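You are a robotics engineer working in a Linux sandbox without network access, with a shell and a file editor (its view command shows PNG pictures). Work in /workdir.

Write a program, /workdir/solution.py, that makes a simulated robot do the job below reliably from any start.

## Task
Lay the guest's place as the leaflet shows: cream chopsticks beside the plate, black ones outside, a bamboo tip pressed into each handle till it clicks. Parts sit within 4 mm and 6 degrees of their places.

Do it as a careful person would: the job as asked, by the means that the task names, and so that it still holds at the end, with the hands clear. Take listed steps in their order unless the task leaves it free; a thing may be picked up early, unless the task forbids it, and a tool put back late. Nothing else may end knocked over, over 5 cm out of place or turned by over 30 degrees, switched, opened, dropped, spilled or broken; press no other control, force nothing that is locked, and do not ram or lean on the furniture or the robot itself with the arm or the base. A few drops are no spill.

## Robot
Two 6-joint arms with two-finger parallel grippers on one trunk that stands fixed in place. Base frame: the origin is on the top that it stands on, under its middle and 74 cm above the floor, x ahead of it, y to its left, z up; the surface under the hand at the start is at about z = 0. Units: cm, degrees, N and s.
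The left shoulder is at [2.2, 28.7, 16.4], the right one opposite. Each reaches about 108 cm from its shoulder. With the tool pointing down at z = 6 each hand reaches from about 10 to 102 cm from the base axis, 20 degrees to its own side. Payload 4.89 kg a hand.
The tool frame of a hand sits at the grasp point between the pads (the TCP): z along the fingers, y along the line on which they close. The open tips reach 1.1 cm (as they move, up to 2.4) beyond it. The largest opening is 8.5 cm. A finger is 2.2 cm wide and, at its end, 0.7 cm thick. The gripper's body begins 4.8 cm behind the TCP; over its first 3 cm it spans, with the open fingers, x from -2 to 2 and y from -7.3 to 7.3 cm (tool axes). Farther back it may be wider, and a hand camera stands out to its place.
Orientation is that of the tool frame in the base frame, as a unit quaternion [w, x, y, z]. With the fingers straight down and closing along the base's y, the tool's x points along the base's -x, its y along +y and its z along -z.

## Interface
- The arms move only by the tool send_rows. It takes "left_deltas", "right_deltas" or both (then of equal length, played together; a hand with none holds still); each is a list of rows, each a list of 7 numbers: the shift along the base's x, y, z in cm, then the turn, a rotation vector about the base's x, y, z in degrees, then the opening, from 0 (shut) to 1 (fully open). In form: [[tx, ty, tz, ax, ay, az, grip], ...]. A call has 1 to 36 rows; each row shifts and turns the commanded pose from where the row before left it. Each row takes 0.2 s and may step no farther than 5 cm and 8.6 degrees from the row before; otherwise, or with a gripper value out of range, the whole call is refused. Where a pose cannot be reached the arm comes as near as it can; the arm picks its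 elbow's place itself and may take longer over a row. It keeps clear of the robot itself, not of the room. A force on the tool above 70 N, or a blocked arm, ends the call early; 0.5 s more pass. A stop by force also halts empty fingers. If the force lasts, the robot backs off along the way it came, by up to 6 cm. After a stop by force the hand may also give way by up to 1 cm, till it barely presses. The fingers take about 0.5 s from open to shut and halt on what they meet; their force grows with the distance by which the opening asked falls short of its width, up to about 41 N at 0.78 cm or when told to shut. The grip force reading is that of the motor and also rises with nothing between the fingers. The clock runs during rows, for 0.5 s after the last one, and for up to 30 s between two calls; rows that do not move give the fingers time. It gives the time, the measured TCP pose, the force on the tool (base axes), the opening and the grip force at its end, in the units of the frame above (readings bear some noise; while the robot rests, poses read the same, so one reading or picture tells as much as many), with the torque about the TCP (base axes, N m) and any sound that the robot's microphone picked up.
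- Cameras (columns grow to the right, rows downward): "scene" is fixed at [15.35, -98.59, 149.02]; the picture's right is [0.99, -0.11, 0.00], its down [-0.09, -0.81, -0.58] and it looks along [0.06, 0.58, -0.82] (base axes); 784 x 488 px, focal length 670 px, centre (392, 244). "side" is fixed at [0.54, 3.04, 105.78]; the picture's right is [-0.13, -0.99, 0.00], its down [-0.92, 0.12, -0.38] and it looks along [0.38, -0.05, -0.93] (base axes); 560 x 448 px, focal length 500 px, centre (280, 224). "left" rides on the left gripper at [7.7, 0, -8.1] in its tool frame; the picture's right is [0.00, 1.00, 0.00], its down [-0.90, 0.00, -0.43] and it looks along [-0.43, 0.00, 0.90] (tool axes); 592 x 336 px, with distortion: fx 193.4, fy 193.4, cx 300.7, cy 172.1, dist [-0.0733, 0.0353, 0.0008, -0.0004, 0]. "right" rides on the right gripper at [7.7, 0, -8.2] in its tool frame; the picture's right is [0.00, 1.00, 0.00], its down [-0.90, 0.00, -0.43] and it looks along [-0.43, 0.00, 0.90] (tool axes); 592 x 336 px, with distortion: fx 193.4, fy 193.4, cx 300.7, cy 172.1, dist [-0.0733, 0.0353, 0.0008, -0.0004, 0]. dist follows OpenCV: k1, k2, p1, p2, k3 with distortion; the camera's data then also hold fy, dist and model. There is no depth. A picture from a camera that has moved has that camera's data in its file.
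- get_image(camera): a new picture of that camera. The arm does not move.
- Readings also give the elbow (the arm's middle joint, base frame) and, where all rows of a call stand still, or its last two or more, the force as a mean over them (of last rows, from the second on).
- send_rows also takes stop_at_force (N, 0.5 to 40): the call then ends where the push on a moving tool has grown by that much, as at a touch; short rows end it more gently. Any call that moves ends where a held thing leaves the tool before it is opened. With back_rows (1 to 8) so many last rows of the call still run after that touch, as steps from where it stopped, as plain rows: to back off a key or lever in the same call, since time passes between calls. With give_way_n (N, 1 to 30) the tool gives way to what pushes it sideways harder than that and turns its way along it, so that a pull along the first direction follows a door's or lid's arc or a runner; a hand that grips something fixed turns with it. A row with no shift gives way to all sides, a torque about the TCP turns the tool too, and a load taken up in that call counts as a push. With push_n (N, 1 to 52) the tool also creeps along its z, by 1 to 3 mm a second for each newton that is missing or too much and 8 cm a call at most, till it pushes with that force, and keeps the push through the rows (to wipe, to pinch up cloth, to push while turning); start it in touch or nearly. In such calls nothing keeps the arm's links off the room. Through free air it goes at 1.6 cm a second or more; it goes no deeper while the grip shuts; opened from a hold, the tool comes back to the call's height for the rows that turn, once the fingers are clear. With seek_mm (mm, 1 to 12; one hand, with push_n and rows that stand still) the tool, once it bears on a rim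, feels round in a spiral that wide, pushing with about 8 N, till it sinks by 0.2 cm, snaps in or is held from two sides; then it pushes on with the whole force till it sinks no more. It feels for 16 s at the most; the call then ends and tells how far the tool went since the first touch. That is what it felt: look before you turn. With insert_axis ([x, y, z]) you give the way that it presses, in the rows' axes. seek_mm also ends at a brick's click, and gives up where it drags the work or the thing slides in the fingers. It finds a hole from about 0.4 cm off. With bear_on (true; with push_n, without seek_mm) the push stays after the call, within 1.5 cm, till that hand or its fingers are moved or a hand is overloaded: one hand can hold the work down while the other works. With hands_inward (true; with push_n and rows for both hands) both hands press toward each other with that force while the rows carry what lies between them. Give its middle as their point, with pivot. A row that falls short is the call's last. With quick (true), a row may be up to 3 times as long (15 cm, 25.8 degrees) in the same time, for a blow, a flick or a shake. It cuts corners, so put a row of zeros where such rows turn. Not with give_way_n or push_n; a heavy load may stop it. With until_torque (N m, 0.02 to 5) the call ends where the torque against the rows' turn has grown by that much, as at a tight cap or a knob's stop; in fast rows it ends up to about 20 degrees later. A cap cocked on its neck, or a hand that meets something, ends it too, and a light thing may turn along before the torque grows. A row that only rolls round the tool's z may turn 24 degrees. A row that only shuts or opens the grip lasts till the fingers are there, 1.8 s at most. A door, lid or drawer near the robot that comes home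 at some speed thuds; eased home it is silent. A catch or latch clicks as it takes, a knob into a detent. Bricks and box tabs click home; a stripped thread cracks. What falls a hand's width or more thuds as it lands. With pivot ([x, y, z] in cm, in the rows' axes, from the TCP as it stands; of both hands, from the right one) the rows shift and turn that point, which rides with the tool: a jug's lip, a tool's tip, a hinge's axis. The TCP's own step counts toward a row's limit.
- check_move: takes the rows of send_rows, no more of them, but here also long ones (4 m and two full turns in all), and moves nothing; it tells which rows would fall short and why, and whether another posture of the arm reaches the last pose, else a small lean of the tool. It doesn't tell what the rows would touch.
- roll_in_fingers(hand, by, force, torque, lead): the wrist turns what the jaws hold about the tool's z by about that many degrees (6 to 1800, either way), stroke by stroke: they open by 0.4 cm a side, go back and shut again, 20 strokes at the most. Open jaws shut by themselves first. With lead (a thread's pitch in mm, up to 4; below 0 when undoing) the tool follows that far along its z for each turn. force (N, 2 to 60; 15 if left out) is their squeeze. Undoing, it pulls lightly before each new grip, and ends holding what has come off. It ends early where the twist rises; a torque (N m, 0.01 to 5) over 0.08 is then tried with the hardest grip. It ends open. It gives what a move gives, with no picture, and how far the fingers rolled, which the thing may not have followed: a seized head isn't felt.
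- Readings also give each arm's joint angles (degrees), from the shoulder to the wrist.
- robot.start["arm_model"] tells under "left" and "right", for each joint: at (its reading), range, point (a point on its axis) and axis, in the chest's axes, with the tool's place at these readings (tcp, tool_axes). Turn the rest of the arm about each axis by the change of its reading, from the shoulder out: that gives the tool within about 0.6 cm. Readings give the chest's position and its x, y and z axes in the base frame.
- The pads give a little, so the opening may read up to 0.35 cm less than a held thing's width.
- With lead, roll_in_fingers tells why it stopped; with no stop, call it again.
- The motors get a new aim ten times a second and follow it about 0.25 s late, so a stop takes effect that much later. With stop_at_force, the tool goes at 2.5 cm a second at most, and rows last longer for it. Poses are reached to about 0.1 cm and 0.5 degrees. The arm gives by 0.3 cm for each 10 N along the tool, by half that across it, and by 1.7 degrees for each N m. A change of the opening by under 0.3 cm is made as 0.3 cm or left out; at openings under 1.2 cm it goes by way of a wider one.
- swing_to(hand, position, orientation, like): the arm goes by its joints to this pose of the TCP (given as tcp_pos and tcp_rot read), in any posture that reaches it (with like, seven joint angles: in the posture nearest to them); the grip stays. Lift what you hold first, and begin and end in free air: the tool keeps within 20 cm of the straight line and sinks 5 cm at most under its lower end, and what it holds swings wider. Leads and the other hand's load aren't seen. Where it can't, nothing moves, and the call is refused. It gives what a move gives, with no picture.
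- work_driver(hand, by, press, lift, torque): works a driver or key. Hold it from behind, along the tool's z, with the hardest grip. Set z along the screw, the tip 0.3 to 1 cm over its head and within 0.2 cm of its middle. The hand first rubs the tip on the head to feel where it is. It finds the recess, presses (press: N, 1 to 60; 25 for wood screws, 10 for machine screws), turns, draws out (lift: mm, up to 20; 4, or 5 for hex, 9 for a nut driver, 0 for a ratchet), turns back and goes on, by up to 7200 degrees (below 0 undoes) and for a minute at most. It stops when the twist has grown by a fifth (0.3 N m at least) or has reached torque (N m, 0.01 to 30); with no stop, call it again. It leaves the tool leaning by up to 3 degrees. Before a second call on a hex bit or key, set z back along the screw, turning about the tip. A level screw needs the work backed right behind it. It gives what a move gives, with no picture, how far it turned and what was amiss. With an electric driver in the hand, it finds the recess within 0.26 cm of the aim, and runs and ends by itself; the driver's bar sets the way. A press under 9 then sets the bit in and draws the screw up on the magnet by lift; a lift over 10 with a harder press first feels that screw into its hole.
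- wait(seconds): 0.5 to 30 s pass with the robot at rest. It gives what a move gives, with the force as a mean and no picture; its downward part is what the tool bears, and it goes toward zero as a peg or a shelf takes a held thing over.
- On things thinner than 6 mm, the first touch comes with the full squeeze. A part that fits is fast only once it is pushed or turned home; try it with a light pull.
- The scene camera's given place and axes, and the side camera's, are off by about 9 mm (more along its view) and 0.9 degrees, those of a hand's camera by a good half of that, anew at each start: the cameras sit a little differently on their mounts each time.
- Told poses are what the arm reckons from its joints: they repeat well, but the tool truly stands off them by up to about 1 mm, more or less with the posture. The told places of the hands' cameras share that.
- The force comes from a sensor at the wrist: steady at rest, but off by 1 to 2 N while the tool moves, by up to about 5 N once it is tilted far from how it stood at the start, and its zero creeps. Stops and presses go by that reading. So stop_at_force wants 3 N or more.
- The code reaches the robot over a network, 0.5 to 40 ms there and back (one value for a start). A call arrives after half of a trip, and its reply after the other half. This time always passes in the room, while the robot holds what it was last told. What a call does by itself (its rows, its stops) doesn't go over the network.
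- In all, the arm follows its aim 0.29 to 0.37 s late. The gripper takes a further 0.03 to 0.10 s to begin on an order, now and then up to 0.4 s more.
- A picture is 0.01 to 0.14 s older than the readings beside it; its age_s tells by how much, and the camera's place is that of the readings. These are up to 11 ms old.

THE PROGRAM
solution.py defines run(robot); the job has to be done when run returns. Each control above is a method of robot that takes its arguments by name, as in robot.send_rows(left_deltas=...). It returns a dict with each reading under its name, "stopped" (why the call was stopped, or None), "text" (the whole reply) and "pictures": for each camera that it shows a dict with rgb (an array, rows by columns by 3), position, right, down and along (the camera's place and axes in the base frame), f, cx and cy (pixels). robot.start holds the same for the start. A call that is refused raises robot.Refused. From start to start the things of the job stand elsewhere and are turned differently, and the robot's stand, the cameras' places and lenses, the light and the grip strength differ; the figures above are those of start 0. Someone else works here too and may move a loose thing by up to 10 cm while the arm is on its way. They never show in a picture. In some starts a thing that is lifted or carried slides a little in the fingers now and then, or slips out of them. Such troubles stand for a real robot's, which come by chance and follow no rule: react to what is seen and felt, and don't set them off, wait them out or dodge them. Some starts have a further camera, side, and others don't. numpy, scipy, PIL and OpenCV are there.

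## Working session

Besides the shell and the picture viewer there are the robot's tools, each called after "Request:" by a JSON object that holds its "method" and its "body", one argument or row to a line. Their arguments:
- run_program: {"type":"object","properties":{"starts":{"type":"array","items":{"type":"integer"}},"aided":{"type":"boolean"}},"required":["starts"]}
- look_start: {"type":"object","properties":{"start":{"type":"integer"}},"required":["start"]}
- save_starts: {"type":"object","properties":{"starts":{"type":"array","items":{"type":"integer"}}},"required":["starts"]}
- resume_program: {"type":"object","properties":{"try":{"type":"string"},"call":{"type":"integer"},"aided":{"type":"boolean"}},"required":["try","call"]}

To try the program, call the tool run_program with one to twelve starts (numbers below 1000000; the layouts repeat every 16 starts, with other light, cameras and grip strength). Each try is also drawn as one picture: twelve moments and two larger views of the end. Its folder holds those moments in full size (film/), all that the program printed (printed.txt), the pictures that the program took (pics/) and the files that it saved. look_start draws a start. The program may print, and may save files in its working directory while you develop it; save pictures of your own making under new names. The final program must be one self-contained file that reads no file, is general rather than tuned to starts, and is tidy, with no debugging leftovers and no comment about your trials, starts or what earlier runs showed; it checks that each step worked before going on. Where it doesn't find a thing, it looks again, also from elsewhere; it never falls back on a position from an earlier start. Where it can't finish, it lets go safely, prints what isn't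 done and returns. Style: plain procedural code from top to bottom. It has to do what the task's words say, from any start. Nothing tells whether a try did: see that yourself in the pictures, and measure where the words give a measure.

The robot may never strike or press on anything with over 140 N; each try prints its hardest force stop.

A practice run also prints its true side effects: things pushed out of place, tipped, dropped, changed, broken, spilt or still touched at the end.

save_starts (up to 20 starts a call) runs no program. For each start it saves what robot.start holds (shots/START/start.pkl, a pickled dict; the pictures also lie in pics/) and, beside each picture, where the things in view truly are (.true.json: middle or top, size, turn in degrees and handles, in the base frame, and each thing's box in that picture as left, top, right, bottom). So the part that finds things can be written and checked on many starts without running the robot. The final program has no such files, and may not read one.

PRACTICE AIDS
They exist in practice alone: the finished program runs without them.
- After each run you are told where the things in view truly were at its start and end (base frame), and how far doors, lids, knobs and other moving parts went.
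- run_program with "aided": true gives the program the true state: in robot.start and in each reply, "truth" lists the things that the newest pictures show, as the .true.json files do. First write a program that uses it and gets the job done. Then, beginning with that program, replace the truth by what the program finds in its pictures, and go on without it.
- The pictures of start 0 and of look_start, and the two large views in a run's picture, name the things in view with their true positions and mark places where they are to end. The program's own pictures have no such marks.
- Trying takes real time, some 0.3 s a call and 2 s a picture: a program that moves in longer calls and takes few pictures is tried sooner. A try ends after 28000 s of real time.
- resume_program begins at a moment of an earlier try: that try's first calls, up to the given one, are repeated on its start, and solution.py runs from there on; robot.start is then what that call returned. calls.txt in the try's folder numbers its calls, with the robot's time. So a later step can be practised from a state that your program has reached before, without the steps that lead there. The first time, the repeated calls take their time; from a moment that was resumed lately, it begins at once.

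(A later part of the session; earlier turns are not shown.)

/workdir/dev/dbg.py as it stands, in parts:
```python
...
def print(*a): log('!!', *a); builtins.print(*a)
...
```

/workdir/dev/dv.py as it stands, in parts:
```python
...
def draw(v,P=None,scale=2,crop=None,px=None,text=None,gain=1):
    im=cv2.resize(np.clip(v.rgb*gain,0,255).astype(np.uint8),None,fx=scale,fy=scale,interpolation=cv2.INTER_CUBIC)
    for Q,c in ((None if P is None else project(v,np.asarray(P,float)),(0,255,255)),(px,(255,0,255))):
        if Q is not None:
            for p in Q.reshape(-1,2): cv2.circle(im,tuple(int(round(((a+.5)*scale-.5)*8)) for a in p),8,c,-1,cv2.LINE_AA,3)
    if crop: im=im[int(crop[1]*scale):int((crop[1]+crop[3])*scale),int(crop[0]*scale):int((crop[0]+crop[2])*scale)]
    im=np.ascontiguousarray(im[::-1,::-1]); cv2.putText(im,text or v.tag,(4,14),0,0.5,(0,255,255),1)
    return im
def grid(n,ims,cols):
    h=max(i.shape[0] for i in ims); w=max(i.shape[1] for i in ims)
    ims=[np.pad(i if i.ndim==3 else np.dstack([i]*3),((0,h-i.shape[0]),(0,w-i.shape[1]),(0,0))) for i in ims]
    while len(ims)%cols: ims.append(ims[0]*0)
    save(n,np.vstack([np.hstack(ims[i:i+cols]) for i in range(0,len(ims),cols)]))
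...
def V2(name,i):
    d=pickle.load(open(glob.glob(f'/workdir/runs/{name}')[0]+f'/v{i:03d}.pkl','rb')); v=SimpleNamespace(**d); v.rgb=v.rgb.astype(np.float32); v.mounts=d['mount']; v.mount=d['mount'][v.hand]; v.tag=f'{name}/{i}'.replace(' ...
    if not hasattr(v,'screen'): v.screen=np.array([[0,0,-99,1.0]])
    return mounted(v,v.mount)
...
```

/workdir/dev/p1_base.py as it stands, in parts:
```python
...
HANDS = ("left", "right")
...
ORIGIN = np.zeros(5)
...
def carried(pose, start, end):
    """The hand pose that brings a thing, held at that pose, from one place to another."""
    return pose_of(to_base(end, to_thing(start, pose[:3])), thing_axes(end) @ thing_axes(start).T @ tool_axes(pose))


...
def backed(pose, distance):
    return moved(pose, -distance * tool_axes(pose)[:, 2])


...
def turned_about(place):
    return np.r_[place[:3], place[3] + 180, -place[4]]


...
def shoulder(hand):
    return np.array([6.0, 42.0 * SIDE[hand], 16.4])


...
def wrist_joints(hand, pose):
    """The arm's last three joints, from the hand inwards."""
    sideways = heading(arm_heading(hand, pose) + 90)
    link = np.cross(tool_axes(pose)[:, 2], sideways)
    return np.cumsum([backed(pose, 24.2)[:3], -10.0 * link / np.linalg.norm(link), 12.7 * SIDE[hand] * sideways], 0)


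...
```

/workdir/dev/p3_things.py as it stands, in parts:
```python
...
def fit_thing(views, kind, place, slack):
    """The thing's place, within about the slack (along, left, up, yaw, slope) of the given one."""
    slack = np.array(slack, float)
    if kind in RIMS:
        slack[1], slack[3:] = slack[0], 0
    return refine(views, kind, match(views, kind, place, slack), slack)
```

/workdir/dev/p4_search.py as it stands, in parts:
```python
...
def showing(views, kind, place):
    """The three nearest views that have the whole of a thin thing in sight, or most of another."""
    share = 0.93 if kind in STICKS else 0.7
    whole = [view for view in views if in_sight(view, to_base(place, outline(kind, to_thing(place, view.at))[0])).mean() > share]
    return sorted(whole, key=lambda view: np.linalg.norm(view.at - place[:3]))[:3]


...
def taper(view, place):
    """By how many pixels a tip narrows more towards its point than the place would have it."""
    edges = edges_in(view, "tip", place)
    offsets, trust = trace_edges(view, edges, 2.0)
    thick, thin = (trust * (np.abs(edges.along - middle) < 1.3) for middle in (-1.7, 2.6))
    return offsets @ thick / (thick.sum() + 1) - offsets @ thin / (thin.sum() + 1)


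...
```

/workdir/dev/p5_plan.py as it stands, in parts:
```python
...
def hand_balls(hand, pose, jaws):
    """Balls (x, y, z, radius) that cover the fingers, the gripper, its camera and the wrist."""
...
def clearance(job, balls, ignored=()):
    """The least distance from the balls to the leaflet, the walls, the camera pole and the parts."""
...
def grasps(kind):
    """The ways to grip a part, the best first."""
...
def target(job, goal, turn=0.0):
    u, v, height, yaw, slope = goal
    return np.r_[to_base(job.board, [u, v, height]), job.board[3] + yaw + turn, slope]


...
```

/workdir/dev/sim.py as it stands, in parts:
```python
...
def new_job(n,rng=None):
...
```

```bash
cd /workdir/runs; grep -v 'miss\|\[v0\|stock' 033_start28/log.txt | sed 's/hand would fall short//; s/\[.plan_carry., .carry.\]//' | cut -c1-190 | head -36; echo; grep -n -B6 -A1 'Setback: the right hand was held' 033_start30/log.txt 033_start23/log.txt | grep -v 'stock\|\[v[0-9]' | cut -c1-260 | sed 's/033_start//; s/log.txt//' | head -40
```

```text
!! drops {'chopstick rest': 0.7, 'cream handle 1': 0.76, 'tip 1': 0.65}
== survey t 3.8
get_image keys ['stopped', 'text', 'taken', 'truth', 'pictures']
   board [ 32.21   3.36   1.   -90.6    0.  ] mount {'left': array([ 0.05,  0.43, -0.43,  0.4 , -0.37, -0.37]), 'right': array([ 0.05, -0.54, -0.16,  0.03, -0.04,  0.82])} cpu 41 leaf [55.93
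== lay chopstick rest [19.75 43.7   1.4  88.95  0.  ] t 73.2
   unreach  {'right': array([ 38.,  -7.,  14., -91.,   8.,   0.])} right : row 2, 3, 4 (row 2: the arm would meet the other arm; short by 9.8 cm and 0.0 deg
   unreach  {'right': array([ 38., -10.,  13., -91.,  25.,   0.])} right : row 2, 3 (row 2: the arm would meet the other arm; short by 7.8 cm and 0.0 degree
   unreach  {'right': array([38., -3., 14., 89.,  8.,  0.])} right : row 2, 3, 4 (row 2: the arm would meet the other arm; short by 9.8 cm and 0.0 deg
   unreach  {'right': array([ 38., -13.,  13., -91.,  25.,   0.])} right : row 2 (row 2: the arm would meet the robot's body; short by 0.5 cm and 0.0 degree
   unreach  {'right': array([38.,  0., 13., 89., 25.,  0.])} right : row 2, 3 (row 2: the arm would meet the other arm; short by 7.8 cm and 0.0 degree
   unreach  {'right': array([38.,  4., 13., 89., 25.,  0.])} right : row 2 (row 2: the arm would meet the robot's body; short by 0.5 cm and 0.0 degree
!! Setback: no hand can take the chopstick rest.
== survey t 112.8
   board [ 32.13   3.38   1.   -90.55   0.  ] mount {'left': array([ 0.05,  0.43, -0.43,  0.4 , -0.37, -0.37]), 'right': array([ 0.05, -0.54, -0.16,  0.03, -0.04,  0.82])} cpu 4 leaf [55.93 
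== lay chopstick rest [19.72 43.69  1.4  88.93  0.  ] t 149.9
   unreach  {'right': array([ 37., -10.,  13., -91.,  25.,   0.])} right : row 2, 3 (row 2: the arm would meet the other arm; short by 7.8 cm and 0.0 degree
   unreach  {'right': array([ 37., -13.,  13., -91.,  25.,   0.])} right : row 2 (row 2: the arm would meet the robot's body; short by 0.6 cm and 0.0 degree
   unreach  {'right': array([38.,  0., 13., 89., 25., -0.])} right : row 2, 3 (row 2: the arm would meet the other arm; short by 7.8 cm and 0.0 degree
   unreach  {'right': array([38.,  4., 13., 89., 25., -0.])} right : row 2 (row 2: the arm would meet the robot's body; short by 0.6 cm and 0.0 degree
   unreach  {'right': array([ 38.,  -7.,  14., -91.,   8.,   0.])} right : row 2, 3, 4 (row 2: the arm would meet the other arm; short by 9.8 cm and 0.0 deg
   unreach  {'right': array([38., -3., 14., 89.,  8.,  0.])} right : row 2, 3, 4 (row 2: the arm would meet the other arm; short by 9.8 cm and 0.0 deg
!! Setback: no hand can take the chopstick rest.
== survey t 161.5
   board [ 32.18   3.33   1.   -90.44   0.  ] mount {'left': array([ 0.05,  0.43, -0.43,  0.4 , -0.37, -0.37]), 'right': array([ 0.05, -0.54, -0.16,  0.03, -0.04,  0.82])} cpu 4 leaf [55.93 
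== lay chopstick rest [19.75 43.68  1.4  89.08  0.  ] t 198.6
   unreach  {'right': array([ 38., -10.,  13., -90.,  25.,   0.])} right : row 2, 3 (row 2: the arm would meet the other arm; short by 7.7 cm and 0.0 degree
   unreach  {'right': array([ 38., -13.,  13., -90.,  25.,   0.])} right : row 2 (row 2: the arm would meet the robot's body; short by 0.3 cm and 0.0 degree
   unreach  {'right': array([38.,  0., 13., 90., 25.,  0.])} right : row 2, 3 (row 2: the arm would meet the other arm; short by 7.7 cm and 0.0 degree
   unreach  {'right': array([38.,  4., 13., 90., 25.,  0.])} right : row 2 (row 2: the arm would meet the robot's body; short by 0.3 cm and 0.0 degree
   unreach  {'right': array([ 38.,  -7.,  14., -90.,   8.,   0.])} right : row 2, 3, 4 (row 2: the arm would meet the other arm; short by 9.7 cm and 0.0 deg
   unreach  {'right': array([38., -3., 14., 90.,  8.,  0.])} right : row 2, 3, 4 (row 2: the arm would meet the other arm; short by 9.7 cm and 0.0 deg
!! Setback: no hand can take the chopstick rest.
== survey t 210.4
   board [ 32.17   3.3    1.   -90.5    0.  ] mount {'left': array([ 0.05,  0.43, -0.43,  0.4 , -0.37, -0.37]), 'right': array([ 0.05, -0.54, -0.16,  0.03, -0.04,  0.82])} cpu 4 leaf [55.93 
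== lay chopstick rest [19.74 43.7   1.4  88.89  0.  ] t 247.4
   unreach  {'right': array([ 38., -10.,  13., -90.,  25.,   0.])} right : row 2, 3 (row 2: the arm would meet the other arm; short by 7.8 cm and 0.0 degree

30/-677-     miss right ['go', 'press_home'] [-0.08  0.04 -0.05 -0.13  0.17 -0.17]
30/-678-     feel right ['press_home'] asked 3.00 went 0.09 aside [ 0.    0.02 -0.02] False [ 0.7 -0.1 -0.1]
30/-679-     feel right ['press_home'] asked 3.00 went 0.00 aside [0. 0. 0.] False [ 0.7 -0.2 -0.1]
30/-680-     feel right ['press_home'] asked 1.20 went 1.25 aside [ 0.   -0.01  0.02] False [ 0.4 -0.2  0. ]
30/-681-  >> 1392.0 right press_home join : right hand out of reach, approached as far as the arm can: row 2 (row 2: the arm would meet the other arm; short by 0.8 cm and 0.0 degrees) [ 0.7 -0.6  0. ] 0.0
30/-682-     miss right ['go', 'press_home'] [-0.23 -1.09 -3.32 -0.11  0.02  0.  ]
30/:683:!! Setback: the right hand was held up on its way.
30/-684-  >> 1393.4 left let_go : stopped in row 5 (left hand): touch [-0.3  0.6  0.4] 0.88
30/-685-     feel left ['let_go'] asked 1.30 went 0.19 aside [ 0.   -0.01 -0.  ] True [-0.3  0.6  0.4]
30/-686-     miss left ['go', 'release'] [-0.02  0.05  0.07  0.01  0.58 -0.02]
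30/-687-  >> 1399.5 right let_go : right hand out of reach, approached as far as the arm can: row 4 (row 4: the arm would meet the other arm; short by 1.6 cm and 0.0 degrees) [ 0.4 -0.8 -0.1] 0.0
30/-688-     miss right ['go', 'let_go'] [-0.28 -1.03 -3.08  0.    0.    0.  ]
30/:689:!! Setback: the right hand was held up on its way.
30/-690-  >> 1401.3 right let_go : right hand out of reach, approached as far as the arm can: row 1 (row 1: the arm would meet the other arm; short by 1.7 cm and 0.0 degrees) [ 0.4 -1.1 -0.5] 0.0
30/-691-     miss right ['go', 'let_go'] [-0.26 -1.13 -3.26  0.    0.    0.  ]
30/:692:!! Setback: the right hand was held up on its way.
30/-693-  >> 1403.2 right let_go : right hand out of reach, approached as far as the arm can: row 1 (row 1: the arm would meet the other arm; short by 1.7 cm and 0.0 degrees) [ 0.2 -0.9 -0.5] 0.0
30/-694-     miss right ['go', 'let_go'] [-0.27 -1.09 -3.27 -0.    0.    0.  ]
30/:695:!! Setback: the right hand was held up on its way.
30/-696-  >> 1405.0 right let_go : right hand out of reach, approached as far as the arm can: row 1 (row 1: the arm would meet the other arm; short by 1.7 cm and 0.0 degrees) [ 0.4 -0.9 -0.3] 0.0
30/-697-     miss right ['go', 'let_go'] [-0.27 -1.1  -3.27 -0.    0.    0.  ]
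30/:698:!! Setback: the right hand was held up on its way.
30/-699-  >> 1406.8 right let_go : right hand out of reach, approached as far as the arm can: row 1 (row 1: the arm would meet the other arm; short by 1.7 cm and 0.0 degrees) [ 0.3 -1.3 -0.4] 0.0
30/-700-     miss right ['go', 'let_go'] [-0.27 -1.1  -3.27 -0.    0.    0.  ]
30/:701:!! Setback: the right hand was held up on its way.
30/-702-  >> 1408.7 right let_go : right hand out of reach, approached as far as the arm can: row 1 (row 1: the arm would meet the other arm; short by 1.7 cm and 0.0 degrees) [ 0.4 -1.2 -0.3] 0.0
30/-703-     miss right ['go', 'let_go'] [-0.27 -1.1  -3.27 -0.    0.    0.  ]
30/:704:!! Setback: the right hand was held up on its way.
30/-705-!! Not done: tip 3, tip 4, cup, plate.
--
23/-385-  >> 733.5 right take join : stopped in row 20 (right hand): touch [0.1 0.3 0.8] 1.36
23/-386-     feel right ['take'] asked 4.02 went 3.26 aside [0.05 0.01 0.01] True [0.1 0.3 0.8]
23/-387-     miss right ['go', 'take'] [-0.06  0.03 -0.03 -0.    0.    0.  ]
23/-388-!! Setback: the fingers did not get the tip 4.
23/-389-  >> 736.4 right release let_go : stopped in row 3 (right hand): the held thing left the tool; the commanded pose is now the measured one [ 0.5  0.2 -0.6] 0.0
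23/-390-     miss right ['go', 'release'] [ 0.62 -0.69 -2.93  0.    0.    0.  ]
23/:391:!! Setback: the right hand was held up on its way.
23/-392-     miss right ['go', 'let_go'] [-0.07 -0.   -0.03  0.    0.    0.  ]
```

```bash
cd /workdir/dev; grep -H 'left the tool' ../runs/0[23]*/log.txt | cut -c1-170; cat > t34.py <<'E'
import sim; from sim import *
job=new_job(12); part=job.parts[0]
for hand in HANDS:
    for g in grasps('rest'):
        out=[]
        for place in (part.place,target(job,part.goal,0),target(job,part.goal,180)):
            pose=carried(g,ORIGIN,place)
            for p in (backed(pose,4.5),pose):
                b=hand_balls(hand,p,3.2); b[:,3]+=np.where(b[:,3]>1,.8,.1)
                cs=[clearance(job,b[i:i+1],[part]) for i in range(len(b))]
                out.append('%3d/%4.1f(%2d)'%(np.linalg.norm(wrist_joints(hand,p)[2]-shoulder(hand)),min(cs),np.argmin(cs)))
        print(hand[0],carried(g,ORIGIN,part.place).round(0),*out)
E
tail -12 sim.py; python3 t34.py
```

```text
../runs/033_start23/log.txt:  >> 736.4 right release let_go : stopped in row 3 (right hand): the held thing left the tool; the commanded pose is now the measured one [ 0.
        for part in job.parts:
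            (G['join'] if part.kind=='tip' else G['lay'])(job,part); part.done=True
        let_go(job); park(job,'right'); set_jaws(job,'left',JAWS)
        for part in job.parts:
            if part.kind!='tip': inspect(job,'left',part,1)
        for h in HANDS: park(job,h)
    except Setback as e: out.append(f'FAIL {part.name}: {e} '+' '.join(f.name for f in traceback.extract_tb(e.__traceback__)))
    return f'{n} h{wrap(job.board[3]+90):.0f}: '+' '.join(out)+' '+str(job.notes[:3])
PL={k:G[k] for k in ('plan_carry','plan_joining')}
if __name__=='__main__':
    with mp.Pool(2) as p:
        for r in p.imap(one,[int(a) for a in sys.argv[1:]] or range(16)): print(r)
l [ 20.  43.   4. -91.  25.   0.]  12/ 4.0(19)   7/ 3.2(23)  59/10.4(23)  57/ 8.5(23)  36/ 9.9(22)  36/ 8.1(22)
l [20. 45.  4. 89. 25. -0.]  18/-3.9(29)  14/-2.0(29)  36/ 9.9(22)  36/ 8.1(22)  59/10.4(23)  57/ 8.5(23)
l [ 20.  39.   4. -91.  25.   0.]  14/ 2.0(19)   9/ 0.6(21)  62/10.1(18)  59/ 8.5(24)  34/ 9.7(22)  34/ 8.0(22)
l [20. 48.  4. 89. 25. -0.]  19/-6.3(29)  15/-5.2(29)  34/ 9.7(22)  34/ 8.0(22)  62/10.1(18)  59/ 8.5(24)
l [ 20.  37.   4. -91.  25.   0.]  15/ 0.6( 3)  10/-0.9(21)  64/ 8.5(18)  61/ 7.2(24)  32/ 9.6(22)  32/ 7.9(22)
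l [20. 50.  4. 89. 25. -0.]  21/-6.3(29)  16/-6.3(29)  32/ 9.6(22)  32/ 7.9(22)  64/ 8.5(18)  61/ 7.2(24)
l [ 20.  38.   4. -91.  45.   0.]  19/ 0.1(19)  13/-1.6(21)  71/ 6.6(24)  68/ 5.0(24)  26/ 8.4(22)  28/ 7.1(22)
l [20. 49.  4. 89. 45. -0.]  25/-6.3(29)  20/-6.3(29)  26/ 8.4(22)  28/ 7.1(22)  71/ 6.6(24)  68/ 5.0(24)
l [ 20.  36.   4. -91.  45.   0.]  21/-0.7( 3)  16/-1.9(21)  73/ 5.7(20)  70/ 3.9(24)  25/ 8.3(22)  26/ 7.0(22)
l [20. 51.  4. 89. 45. -0.]  27/-6.3(29)  22/-6.3(29)  25/ 8.3(22)  26/ 7.0(22)  73/ 5.7(20)  70/ 3.9(24)
l [ 20.  36.   3. -91.  55.   0.]  24/-0.9(19)  19/-2.3(21)  78/ 4.0(20)  74/ 2.2(24)  22/ 7.5(22)  24/ 4.4(31)
l [20. 52.  3. 89. 55. -0.]  30/-6.3(29)  25/-6.3(29)  22/ 7.5(22)  24/ 4.4(31)  78/ 4.0(20)  74/ 2.2(24)
l [ 20.  43.   4. -91.   8.   0.]  15/ 6.1(27)  11/ 5.3(21)  51/10.6(23)  49/ 8.5(23)  44/10.4(22)  43/ 8.4(22)
l [20. 44.  4. 89.  8.  0.]  17/ 5.0(29)  13/ 5.6(29)  44/10.4(22)  43/ 8.4(22)  51/10.6(23)  49/ 8.5(23)
r [ 20.  43.   4. -91.  25.   0.]  64/ 4.0(19)  65/ 3.2(23)  30/10.4(23)  29/ 8.5(23)  51/ 9.9(22)  48/ 8.1(22)
r [20. 45.  4. 89. 25. -0.]  91/-3.9(29)  88/-2.0(29)  51/ 9.9(22)  48/ 8.1(22)  30/10.4(23)  29/ 8.5(23)
r [ 20.  39.   4. -91.  25.   0.]  60/ 2.0(19)  62/ 0.6(21)  28/10.1(18)  27/ 8.5(24)  54/ 9.7(22)  51/ 8.0(22)
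r [20. 48.  4. 89. 25. -0.]  94/-6.3(29)  92/-5.2(29)  54/ 9.7(22)  51/ 8.0(22)  28/10.1(18)  27/ 8.5(24)
r [ 20.  37.   4. -91.  25.   0.]  58/ 0.6( 3)  60/-0.9(21)  27/ 8.5(18)  26/ 7.2(24)  55/ 9.6(22)  53/ 7.9(22)
r [20. 50.  4. 89. 25. -0.]  96/-6.3(29)  94/-6.3(29)  55/ 9.6(22)  53/ 7.9(22)  27/ 8.5(18)  26/ 7.2(24)
r [ 20.  38.   4. -91.  45.   0.]  52/ 0.1(19)  55/-1.6(21)  22/ 6.6(24)  22/ 5.0(24)  62/ 8.4(22)  59/ 7.1(22)
r [20. 49.  4. 89. 45. -0.] 105/-6.3(29) 101/-6.3(29)  62/ 8.4(22)  59/ 7.1(22)  22/ 6.6(24)  22/ 5.0(24)
r [ 20.  36.   4. -91.  45.   0.]  50/-0.7( 3)  53/-1.9(21)  22/ 5.7(20)  21/ 3.9(24)  64/ 8.3(22)  61/ 7.0(22)
r [20. 51.  4. 89. 45. -0.] 107/-6.3(29) 103/-6.3(29)  64/ 8.3(22)  61/ 7.0(22)  22/ 5.7(20)  21/ 3.9(24)
r [ 20.  36.   3. -91.  55.   0.]  48/-0.9(19)  52/-2.3(21)  21/ 4.0(20)  20/ 2.2(24)  68/ 7.5(22)  65/ 6.5(22)
r [20. 52.  3. 89. 55. -0.] 112/-6.3(29) 108/-6.3(29)  68/ 7.5(22)  65/ 6.5(22)  21/ 4.0(20)  20/ 2.2(24)
r [ 20.  43.   4. -91.   8.   0.]  72/ 6.1(27)  72/ 5.3(21)  36/10.6(23)  35/ 8.5(23)  43/10.4(22)  41/ 8.4(22)
r [20. 44.  4. 89.  8.  0.]  81/ 5.0(29)  80/ 5.6(29)  43/10.4(22)  41/ 8.4(22)  36/10.6(23)  35/ 8.5(23)
```

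```bash
cd /workdir/dev; grep -n 'Setback\|right take join\|left take join\|stock tip 2\|plan ((' ../runs/033_start18/log.txt | cut -c1-210 | sed -n '9,40p'; grep -n 'Setback\|DROP\|stock tip 1\|sight tip\|enter' ../runs/033_start30/log.txt | cut -c1-170 | head -30
```

```text
250:   plan ((6.3, -2.1999999999999993, 1.04, 90, 4.1), 'right', array([ 0.94,  0.  ,  1.61,  0.  , 20.  ,  0.  ]), array([6.03, 0.  , 1.33, 0.  , 0.  , 0.  ]), array([-2.8 ,  0.  ,  2.11,  0.  , -8.  ,  0.  ])
252:  [v071 right take join call 335]
261:  [v073 left take join call 353]
265:!! Setback: the tip 2 has slipped.
316:   stock tip 2 [ 46.14 -11.92   0.86   2.34  -2.13] False [  0.06   0.01   0.06 175.34  -1.13]
339:   plan ((6.3, -2.1999999999999993, 1.04, 90, 4.1), 'right', array([0.54, 0.  , 1.83, 0.  , 6.  , 0.  ]), array([6.03, 0.  , 1.33, 0.  , 0.  , 0.  ]), array([-2.8 ,  0.  ,  2.11,  0.  , -8.  ,  0.  ]))
341:  [v095 right take join call 445]
344:  >> 620.1 right take join : stopped in row 16 (right hand): touch [0.3 0.  1.9] 1.48
347:!! Setback: something is in the way to the tip 2.
389:   stock tip 2 [ 46.18 -11.89   0.75   2.23  -0.43] False [  0.02  -0.01  -0.05 175.23   0.57]
395:   plan ((-7, -5, 0.45, np.float64(89.20724707350247), 0), 'right', array([2.09, 0.  , 1.83, 0.  , 6.  , 0.  ]), array([6.03, 0.  , 1.33, 0.  , 0.  , 0.  ]), array([-2.8 ,  0.  ,  2.11,  0.  , -8.  ,  0.  ]
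406:  [v114 right take join call 527]
409:  >> 711.5 right take join : stopped in row 12 (right hand): touch [0.7 0.5 1.5] 1.48
411:!! Setback: something is in the way to the tip 2.
453:   stock tip 2 [ 46.17 -11.89   0.76   1.8    0.01] False [  0.03  -0.01  -0.04 174.8    1.01]
473:   plan ((-7, -5, 0.45, np.float64(89.16460519106727), 0), 'right', array([-0.41,  0.  ,  1.83,  0.  ,  6.  ,  0.  ]), array([6.03, 0.  , 1.33, 0.  , 0.  , 0.  ]), array([-2.8 ,  0.  ,  2.11,  0.  , -8.  , 
487:  [v136 right take join call 628]
489:  >> 830.2 right take join : stopped in row 17 (right hand): touch [0.5 0.3 1.6] 1.48
491:!! Setback: something is in the way to the tip 2.
532:   stock tip 2 [ 46.23 -11.91   0.77   2.67  -1.97] False [ -0.02   0.02  -0.03 175.67  -0.97]
553:   plan ((-7, -5, 0.45, np.float64(89.18758906049193), 0), 'right', array([0.54, 0.  , 1.83, 0.  , 6.  , 0.  ]), array([6.03, 0.  , 1.33, 0.  , 0.  , 0.  ]), array([-2.8 ,  0.  ,  2.11,  0.  , -8.  ,  0.  ]
565:  [v158 right take join call 729]
568:  >> 950.0 right take join : stopped in row 17 (right hand): touch [0.6 0.  1.5] 1.48
570:!! Setback: something is in the way to the tip 2.
612:   stock tip 2 [ 46.16 -11.92   0.73   2.12  -0.47] False [  0.04   0.01  -0.07 175.12   0.53]
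634:   plan ((-7, -5, 0.45, np.float64(89.13778220271716), 0), 'right', array([0.54, 0.  , 1.83, 0.  , 6.  , 0.  ]), array([6.03, 0.  , 1.33, 0.  , 0.  , 0.  ]), array([-2.8 ,  0.  ,  2.11,  0.  , -8.  ,  0.  ]
645:  [v180 right take join call 830]
647:  >> 1070.1 right take join : stopped in row 16 (right hand): touch [0.1 0.1 1.2] 1.48
649:!! Setback: something is in the way to the tip 2.
691:   stock tip 2 [ 46.17 -11.88   0.72   2.27   0.17] False [  0.03  -0.02  -0.08 175.27   1.17]
710:   plan ((-7, -5, 0.45, np.float64(89.1753000142345), 0), 'right', array([2.09, 0.  , 1.83, 0.  , 6.  , 0.  ]), array([6.03, 0.  , 1.33, 0.  , 0.  , 0.  ]), array([-2.8 ,  0.  ,  2.11,  0.  , -8.  ,  0.  ])
721:  [v202 right take join call 931]
41:   stock tip 1 [ 47.15 -26.06   2.     0.14   0.  ] False [-0.15 -0.06  0.    0.14  0.  ]
71:== DROP cream handle 1 0.56 row 21 38
74:!! Setback: the cream handle 1 has slipped.
107:   stock tip 1 [ 47.13 -26.07   2.     0.37   0.  ] False [-0.17 -0.07  0.    0.37  0.  ]
253:     sight tip moved [ 0.06 -0.    0.   -0.13  0.  ] err [-0.12 -0.07  0.    0.24  0.  ] clar [1.6]
256:== DROP tip 1 0.36 row 13 38
267:!! Setback: the tip 1 has slipped.
314:   stock tip 1 [ 37.11 -16.67   1.26 221.25   2.43] False [ -0.11   0.    -0.04 179.25   3.43]
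323:     sight tip moved [-0.04  0.02  0.   -0.66  0.  ] err [ -0.08  -0.02  -0.04 178.59   3.43] clar [1.42]
324:!! Setback: the tip 1 lies the other way round.
367:   stock tip 1 [ 37.09 -16.66   1.3  221.16   2.87] False [ -0.12   0.03   0.   179.16   3.87]
388:     sight tip moved [-0.08  0.03 -0.    0.34  0.  ] err [ -0.04  -0.    -0.   179.5    3.87] clar [1.38]
402:     sight tip moved [ 0.07 -0.04  0.03  0.    0.15] err [   0.03    0.05    0.04 -179.95   -0.62] clar [1.42 1.69]
404:     feel right ['enter'] asked 2.00 went 1.98 aside [ 0.01 -0.   -0.02] False [-0.3 -1.5 -0.2]
405:     feel right ['enter'] asked 3.68 went 3.59 aside [-0.01  0.   -0.01] False [-0.4 -0.3  0.1]
415:     sight tip moved [-0.01 -0.    0.02  0.   -0.06] err [  -0.03    0.07   -0.04 -179.52   -1.17] clar [1.44 1.59]
417:     feel right ['enter'] asked 2.00 went 1.95 aside [ 0.02 -0.    0.03] False [-0.2 -0.9 -0.2]
418:     feel right ['enter'] asked 3.72 went 3.73 aside [ 0.04 -0.   -0.03] False [-0.6  0.   0.2]
430:     sight tip moved [ 0.01  0.   -0.03  0.    0.08] err [   0.01    0.06    0.05 -179.52   -1.09] clar [1.43 1.6 ]
432:     miss right ['go', 'enter'] [ 0.06  0.    0.01 -0.11  0.09  0.03]
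433:  >> 844.0 right enter join : stopped in row 12 (right hand): touch [-0.3  0.2 -0.3] 0.6
434:     feel right ['enter'] asked 2.00 went 0.69 aside [-0.05 -0.   -0.01] True [-0.3  0.2 -0.3]
435:     feel right ['enter'] asked 2.16 went 2.12 aside [-0.02 -0.   -0.03] False [-1.  -0.3 -0.6]
447:     sight tip moved [-0.03 -0.03  0.01  0.    0.31] err [   0.      0.04    0.05 -179.03   -0.62] clar [1.4  1.54]
449:     feel right ['enter'] asked 2.00 went 2.04 aside [ 0.03  0.   -0.  ] False [-0.4 -3.8 -0.2]
450:     feel right ['enter'] asked 3.70 went 3.54 aside [-0.08 -0.   -0.  ] False [-0.3 -0.2 -0.7]
457:!! Setback: the tip 1 does not go into its handle.
512:   stock tip 1 [ 37.18 -16.68   1.29  41.44  -2.3 ] False [-0.07  0.1   0.09 -0.56 -1.3 ]
550:     sight tip moved [ 0.   -0.01  0.    0.1   0.  ] err [-0.07  0.08  0.09 -0.47 -1.3 ] clar [1.41]
562:     sight tip moved [ 0.06 -0.12  0.12  0.    2.11] err [ 0.01 -0.06 -0.02  1.03  0.79] clar [1.61 1.53]
```

```bash
cd /workdir/dev; grep -n 'right take join' ../runs/033_start30/log.txt | grep '\[v' | head -5;  grep -n 'right take join' ../runs/033_start23/log.txt | grep '\[v' | head -6; sed -n '/^def outline/,$p' p3_things.py; cat p4_search.py
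```

```text
252:  [v066 right take join call 308]
322:  [v086 right take join call 401]
387:  [v105 right take join call 483]
549:  [v150 right take join call 723]
618:  [v164 right take join call 814]
220:  [v063 right take join call 279]
249:  [v069 right take join call 326]
281:  [v076 right take join call 376]
311:  [v082 right take join call 423]
382:  [v102 right take join call 513]
454:  [v121 right take join call 597]
def outline(kind, eye):
    """A thing's edges as seen from the eye, in its own frame.

    Gives points, the edges' directions (anticlockwise round the thing) and weights: 1 where the thing's
    colour ends at a side, 3 where it does at an end, 0 on other edges.
    """
    length, width, height, radius = SHAPES[kind]
    edges = []
    for angle in range(0, 360, 8) if radius else ():
        bare = kind == "plate" or heading(angle) @ eye < radius + 0.15 * eye[2]
        edges += [(*(heading(angle) * r + height * UP), *heading(angle + 90), bare and r == RIMS[kind][0]) for r in RIMS[kind]]
    for side in () if radius else (-1, 1):
        forth, over = (-side, 0, 0), (0, side, 0)
        if kind == "tip":
            flank = side * np.array([eye[2], -eye[1]]) / np.hypot(eye[1], eye[2])
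            shade = [0, 0.16 * abs(flank[1])]  # its dark underside makes it look higher from aside
            edges += [(x, *flank * np.interp(x, *TIP_RADII) + shade, *forth, 1) for x in np.arange(-4.0, 4.1, 0.3)]
            cap = np.array([side * (length - 0.2), 0, 0])
            across = np.cross(eye - cap, cap) / np.linalg.norm(np.cross(eye - cap, cap))
            out = np.cross(across, eye - cap) / np.linalg.norm(eye - cap)
            edges += [(*cap + 0.2 * out + y * across, *across, 3) for y in (-0.03, -0.01, 0.01, 0.03)]
            continue
        if kind == "rest":
            sides = [(end * x, side * 1.07, z, *forth, 1) for end in (-1, 1) for x, z in REST_PROFILE]
            ends = [(side * 5.92, y, height, *over, 3) for y in (-0.6, 0.0, 0.6)]
            edges += [(side * x, y, height, *over, 0) for x in NOTCH_EDGES for y in (-0.6, 0.0, 0.6)]
        else:
            sides = [(x, side * 0.42, height, *forth, x < FERRULE) for x in [*np.arange(-7.8, 6.8, 0.65), *np.arange(7.0, 8.2, 0.22)]]
            ends = [(side * 8.2 + 0.02, y, height, *over, 3 * (side < 0)) for y in (-0.18, -0.06, 0.06, 0.18)]
            x, z, count = FERRULE_EDGES[kind]
            edges += [(x, side * y, z, 0, 1, 0, kind == "cream") for y in np.linspace(0.01, 0.25, count)]
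        for top, face_shows in ((sides, side * eye[1] > width + 0.1 * eye[2]), (ends, side * eye[0] > length + 0.1 * eye[2])):
            edges += [(*edge[:6], 0) for edge in top] + [(*edge[:2], -height, *edge[3:]) for edge in top[::2]] if face_shows else top
    edges = np.array(edges, float)
    return edges[:, :3] - np.outer(edges[:, 2] > 0, ROUNDING[kind] * UP), edges[:, 3:6], edges[:, 6]


def edges_in(view, kind, place):
    """The thing's edges in the view: their pixels, outward normals and weights, how far the pixels move
    for each unit of displacement, and the pixels to a centimetre there."""
    points, tangents, weights = outline(kind, to_thing(place, view.at))
    seen = in_sight(view, to_base(place, points)) & ~screened(view, to_base(place, points))
    points, tangents = points[seen], tangents[seen]
    pixels, normals = crossings(view, to_base(place, points), tangents @ thing_axes(place).T)
    rates = np.array([project(view, to_base(displaced(place, *step), points)) - pixels for step in 0.01 * np.eye(5)]) * 100
    return SimpleNamespace(pixels=pixels, normals=normals, weights=weights[seen], rates=rates, along=points[:, 0],
                           scale=view.focal[0] / np.linalg.norm(to_base(place, points) - view.at, axis=1))


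def standing_out(view, kind, place, trials, width):
    """For each trial displacement, how clearly the thing's colour ends within the width of its outline, plus how
    strong the picture's edges are there (each from 0 to 1)."""
    edges = edges_in(view, kind, place)
    if len(edges.pixels) < 12:
        return np.zeros(len(trials))
    pixels = edges.pixels + np.tensordot(trials, edges.rates, 1)
    outward = edges.normals * np.maximum(width * edges.scale, 1.0)[:, None]
    step = sample(layers(view, kind), pixels - outward) - sample(layers(view, kind), pixels + outward)
    contrast = np.abs(step[..., 1]) + np.abs(step[..., 2]) + np.abs(step[..., 3])
    contrast = np.average(contrast / (contrast + 60), 1, np.maximum(edges.weights, 1))
    return contrast + (np.average(step[..., 0] / 255, 1, edges.weights) if np.count_nonzero(edges.weights) > 7 else contrast / 2)


def match(views, kind, place, slack, effort=1.0):
    """The place, within the slack (along, left, up, yaw, slope), at which the thing stands out best in the views.
    Of two places that look alike, the nearer wins."""
    dice = np.random.default_rng(0)
    for count, share, width in ((2500 * np.count_nonzero(slack), 1.0, 0.2), (3000, 0.4, 0.12), (2000, 0.15, 0.06)):
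        trials = dice.uniform(-1, 1, (int(count * effort), 5)) * slack * share
        trials[0] = 0
        scores = sum(standing_out(view, kind, place, trials, width) for view in views) - 0.05 * np.hypot(*trials[:, :2].T)
        place = displaced(place, *trials[scores.argmax()])
    return place


def trace_edges(view, edges, reach):
    """How many pixels outside the outline the picture's edges lie, and how far each is to be trusted (0 to 1)."""
    slopes = ndimage.gaussian_filter1d(profiles(view.rgb, edges.pixels, edges.normals), 3.0, axis=1, order=1)
    offsets, strength = peaks(4 * np.linalg.norm(slopes, axis=2), reach)
    return offsets, np.sqrt(np.clip((strength - 1.5) / 6, 0, 1))


def refine(views, kind, place, slack):
    """Fits the place to the edges in the pictures, to a fraction of a pixel; the outline may look a little swollen or shrunk."""
    free = np.flatnonzero(slack)
    for reach in (2.0, 1.25):
        rates, offsets = [np.zeros((0, len(free) + 1))], [np.zeros(0)]
        for view in views:
            edges = edges_in(view, kind, place)
            if len(edges.pixels):
                found, trust = trace_edges(view, edges, reach)
                rates.append(np.c_[np.sum(edges.rates[free] * edges.normals, 2).T, edges.weights > 0] * trust[:, None])
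                offsets.append(found * trust)
        rates, offsets = np.vstack(rates), np.concatenate(offsets)
        fit = least_squares(lambda step: np.r_[softened(rates @ step - offsets, 0.5), 0.3 * step / np.r_[slack[free], 0.5]],
                            np.zeros(len(free) + 1))
        place = displaced(place, *np.clip(fit.x[:-1] @ np.eye(5)[free], -slack, slack))
    return place


def clarity(view, kind, place):
    """How clearly the thing shows there, by its colour and its edges: 0.6 to 1.5 if it does."""
    return standing_out(view, kind, place, np.zeros((1, 5)), 0.18)[0]


def fit_thing(views, kind, place, slack):
    """The thing's place, within about the slack (along, left, up, yaw, slope) of the given one."""
    slack = np.array(slack, float)
    if kind in RIMS:
        slack[1], slack[3:] = slack[0], 0
    return refine(views, kind, match(views, kind, place, slack), slack)


# ---------------------------------------------------------------- searching

def likeness_at(view, kind, points):
    return sample(layers(view, kind), project(view, points))[..., 0] / 255 * in_sight(view, points)


def outside(kind, place, points):
    """How far the points lie outside the thing's footprint, and whether they lie beyond one of its ends."""
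    length, width, _, radius = SHAPES[kind]
    along, across = np.abs(np.moveaxis(to_thing(place, points), -1, 0)[:2])
    return np.hypot(np.maximum(along - length, 0), np.maximum(across - width, 0)) - radius, along > length


def search(view, kind, count, free):
    """Rough places, the likeliest first, where a thing of the kind may lie on the free ground."""
    length, width, top, radius = SHAPES[kind]
    ground = likeness_at(view, kind, GROUND + (STORED[kind] + top) * UP).astype(np.float32)
    span = CELL * np.arange(-(cells := int((np.hypot(length, width) + radius + 1) / CELL)), cells + 1)
    patch = np.stack(np.meshgrid(span, span, [0.0], indexing="ij"), -1)[:, :, 0]
    best, yaws = np.zeros(ground.shape), np.zeros(ground.shape)
    for yaw in range(0, 180, 4) if length else (0,):
        gap, beyond = outside(kind, displaced(ORIGIN, yaw=yaw), patch)
        body, band = gap <= 0, ((gap > 0.1) & (gap < 0.7)) * (1 + beyond * length / (width + 1))
        score = cv2.filter2D(ground, -1, (body / body.sum() - band / band.sum()).astype(np.float32))
        yaws[score > best] = yaw
        best = np.maximum(best, score)
    best *= free & in_sight(view, GROUND)
    places = []
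    while len(places) < count and best.max() > 0.12:
        cell = np.unravel_index(best.argmax(), best.shape)
        places.append(np.r_[GROUND[cell][:2], STORED[kind], yaws[cell], 0.0])
        best[outside(kind, places[-1], GROUND)[0] < 1.2] = 0
    return places


def showing(views, kind, place):
    """The three nearest views that have the whole of a thin thing in sight, or most of another."""
    share = 0.93 if kind in STICKS else 0.7
    whole = [view for view in views if in_sight(view, to_base(place, outline(kind, to_thing(place, view.at))[0])).mean() > share]
    return sorted(whole, key=lambda view: np.linalg.norm(view.at - place[:3]))[:3]


def ferrule(views, kind, place):
    """How much yellower a handle looks where the place has its ferrule than just behind that."""
    patches = np.array([to_base(place, [(FERRULE + middle + x, y, 0.3) for x in np.linspace(-0.4, 0.4, 5) for y in np.linspace(-0.2, 0.2, 7)])
                        for middle in (-0.9, 0.7)])
    colours = [sample(layers(view, kind), project(view, patches)) + 8 for view in views if in_sight(view, patches).all()]
    return max((np.diff(np.log(colour[..., 2] / colour[..., 3]).mean(1))[0] for colour in colours), default=0.0)


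def taper(view, place):
    """By how many pixels a tip narrows more towards its point than the place would have it."""
    edges = edges_in(view, "tip", place)
    offsets, trust = trace_edges(view, edges, 2.0)
    thick, thin = (trust * (np.abs(edges.along - middle) < 1.3) for middle in (-1.7, 2.6))
    return offsets @ thick / (thick.sum() + 1) - offsets @ thin / (thin.sum() + 1)


def facing(views, kind, place):
    """Above zero if a handle or a tip points the way that the place has it, below zero if it lies the other way round."""
    ways = (place, turned_about(place))
    if kind == "tip":
        return sum(taper(view, ways[0]) - taper(view, ways[1]) for view in showing(views, kind, place))
    return ferrule(views, kind, ways[0]) - ferrule(views, kind, ways[1])


def doubt(views, kind, place):
    """What speaks against a long thing being there: a handle that has no ferrule, or another that runs on past its ends."""
    length, _, height, _ = SHAPES[kind]
    if kind in HANDLES:
        return 3 * max(0.4 - ferrule(views, kind, place), 0)
    beyond = np.array([to_base(place, [(end * (length + x), 0, height) for x in np.linspace(0.4, 2.0, 9)]) for end in (-1, 1)])
    return np.mean([likeness_at(view, kind, beyond).mean(1).max() for view in showing(views, kind, place)] or [1]) if length else 0.0


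def confirmed(views, kind, place):
    """Fits a thing at any height near the place, to two or more views. Gives how surely it is there, and where."""
    near = showing(views, kind, place)
    if len(near) < 2:
        return 0.0, place
    place = fit_thing(near, kind, place, (1.5, 1.2, 1.8, 4, 8 * (kind in STICKS)))
    if kind in STICKS and facing(views, kind, place) < 0:
        place = fit_thing(near, kind, turned_about(place), (1.0, 0.5, 0.8, 2, 4))
    return np.mean(sorted(clarity(view, kind, place) for view in near)[-2:]) - doubt(views, kind, place), place


def find_things(views, kind, count, free):
    """The places of up to that many things of the kind on the free ground."""
    rough, found = [], []
    for view in views:
        for place in search(view, kind, count + 4, free):
            if showing([view], kind, place):
                for start in (place, turned_about(place)) if kind in STICKS else (place,):
                    fit = match([view], kind, start, np.array([1.5, 0.6, 0, 4, 0]), 0.3)
                    rough.append((clarity(view, kind, fit) - doubt(views, kind, fit), fit))
    for score, place in sorted(rough, key=lambda entry: -entry[0])[:12 * count]:
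        if score > 0.35 and all(outside(kind, known, place[None, :3])[0][0] > 1.0 for _, known in found):
            score, place = confirmed(views, kind, place)
            on_ground = free.flat[np.linalg.norm(GROUND - place[:3], axis=2).argmin()] and 0 < place[2] < STORED[kind] + 1.5
            if score > SURE[kind] and on_ground and all(outside(kind, known, place[None, :3])[0][0] > 0.3 for _, known in found):
                found.append((score, place))
    return [place for _, place in sorted(found, key=lambda entry: -entry[0])[:count]]


def search_board(view, covered, yaws):
    """The rough place at which the board's gold lines best match the fine lines on red in the picture."""
    gold = view.rgb[..., 1] - view.rgb[..., 2]
    ridges = np.clip(cv2.GaussianBlur(gold, (0, 0), 0.8) - cv2.GaussianBlur(gold, (0, 0), 2.5), 0, 4)
    ridges *= ndimage.maximum_filter(layers(view, "board")[..., 0], 7) / 255
    ground = sample(ridges, project(view, GROUND + BOARD_TOP * UP)) * in_sight(view, GROUND + BOARD_TOP * UP)
    ground = cv2.GaussianBlur(ground, (0, 0), 1.5)
    matches = []
    for yaw in yaws:
        template = np.zeros((181, 181), np.float32)
        template[tuple(np.round(to_base(displaced(ORIGIN, yaw=yaw), gold_lines(covered)[0])[:, :2].T / CELL).astype(int) + 90)] = 1
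        score = cv2.filter2D(ground, -1, template / template.sum(), borderType=cv2.BORDER_CONSTANT)
        matches.append((score.max(), *GROUND[np.unravel_index(score.argmax(), score.shape)][:2], BOARD_TOP, yaw, 0.0))
    return np.array(max(matches)[1:])


def table_grey(views, board):
    """The colour of the table round the board."""
    ring = to_base(board, [(u, v, -BOARD_TOP) for u in range(-20, 21) for v in range(-17, 18) if abs(u) > 18 or abs(v) > 15])
    return np.median(np.vstack([sample(view.rgb, project(view, ring))[in_sight(view, ring)] for view in views]), 0)


def find_leaflet(view, board):
    """The leaflet's foot: the long edge behind the board at which the grey table turns to white paper."""
    line = np.outer(np.arange(-19, 19.1, 0.5), [0, 1, 0])
    feet = [np.array([x, board[1], 0, yaw, 0]) for x in np.arange(board[0] + 15, 70, CELL) for yaw in range(-8, 9)]
    near, far = (likeness_at(view, "cream", np.array([to_base(foot, line + [step, 0, 0]) for foot in feet])) for step in (-0.6, 0.6))
    return feet[np.median(far - near, 1).argmax()]
```

```bash
cd /workdir/dev; python3 - <<'E'
exec(open('/workdir/dev/dv.py').read())
vs=[V2('033_start18',95),V2('033_start30',86),V2('033_start30',105),V2('033_start23',102)]
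grid('a',[draw(v,scale=2.2,gain=1.3,crop=(150,40,290,230)) for v in vs],2)
for v in vs:
    p=min([p for n,k,p in v.parts if k=='tip' and p is not None],key=lambda p:np.linalg.norm(p[:3]-v.tcp)); f=fit_thing([v],'tip',p,(2.5,1,0,5,0))
    print(v.tag,f,taper(v,f),taper(v,turned_about(f)),len(showing([v],'tip',f)))
E
```

```text
Traceback (most recent call last):
  File "<stdin>", line 5, in <module>
  File "sol", line 513, in fit_thing
  File "sol", line 473, in match
  File "sol", line 473, in <genexpr>
  File "sol", line 460, in standing_out
  File "sol", line 392, in layers
AttributeError: 'types.SimpleNamespace' object has no attribute 'layers'
```

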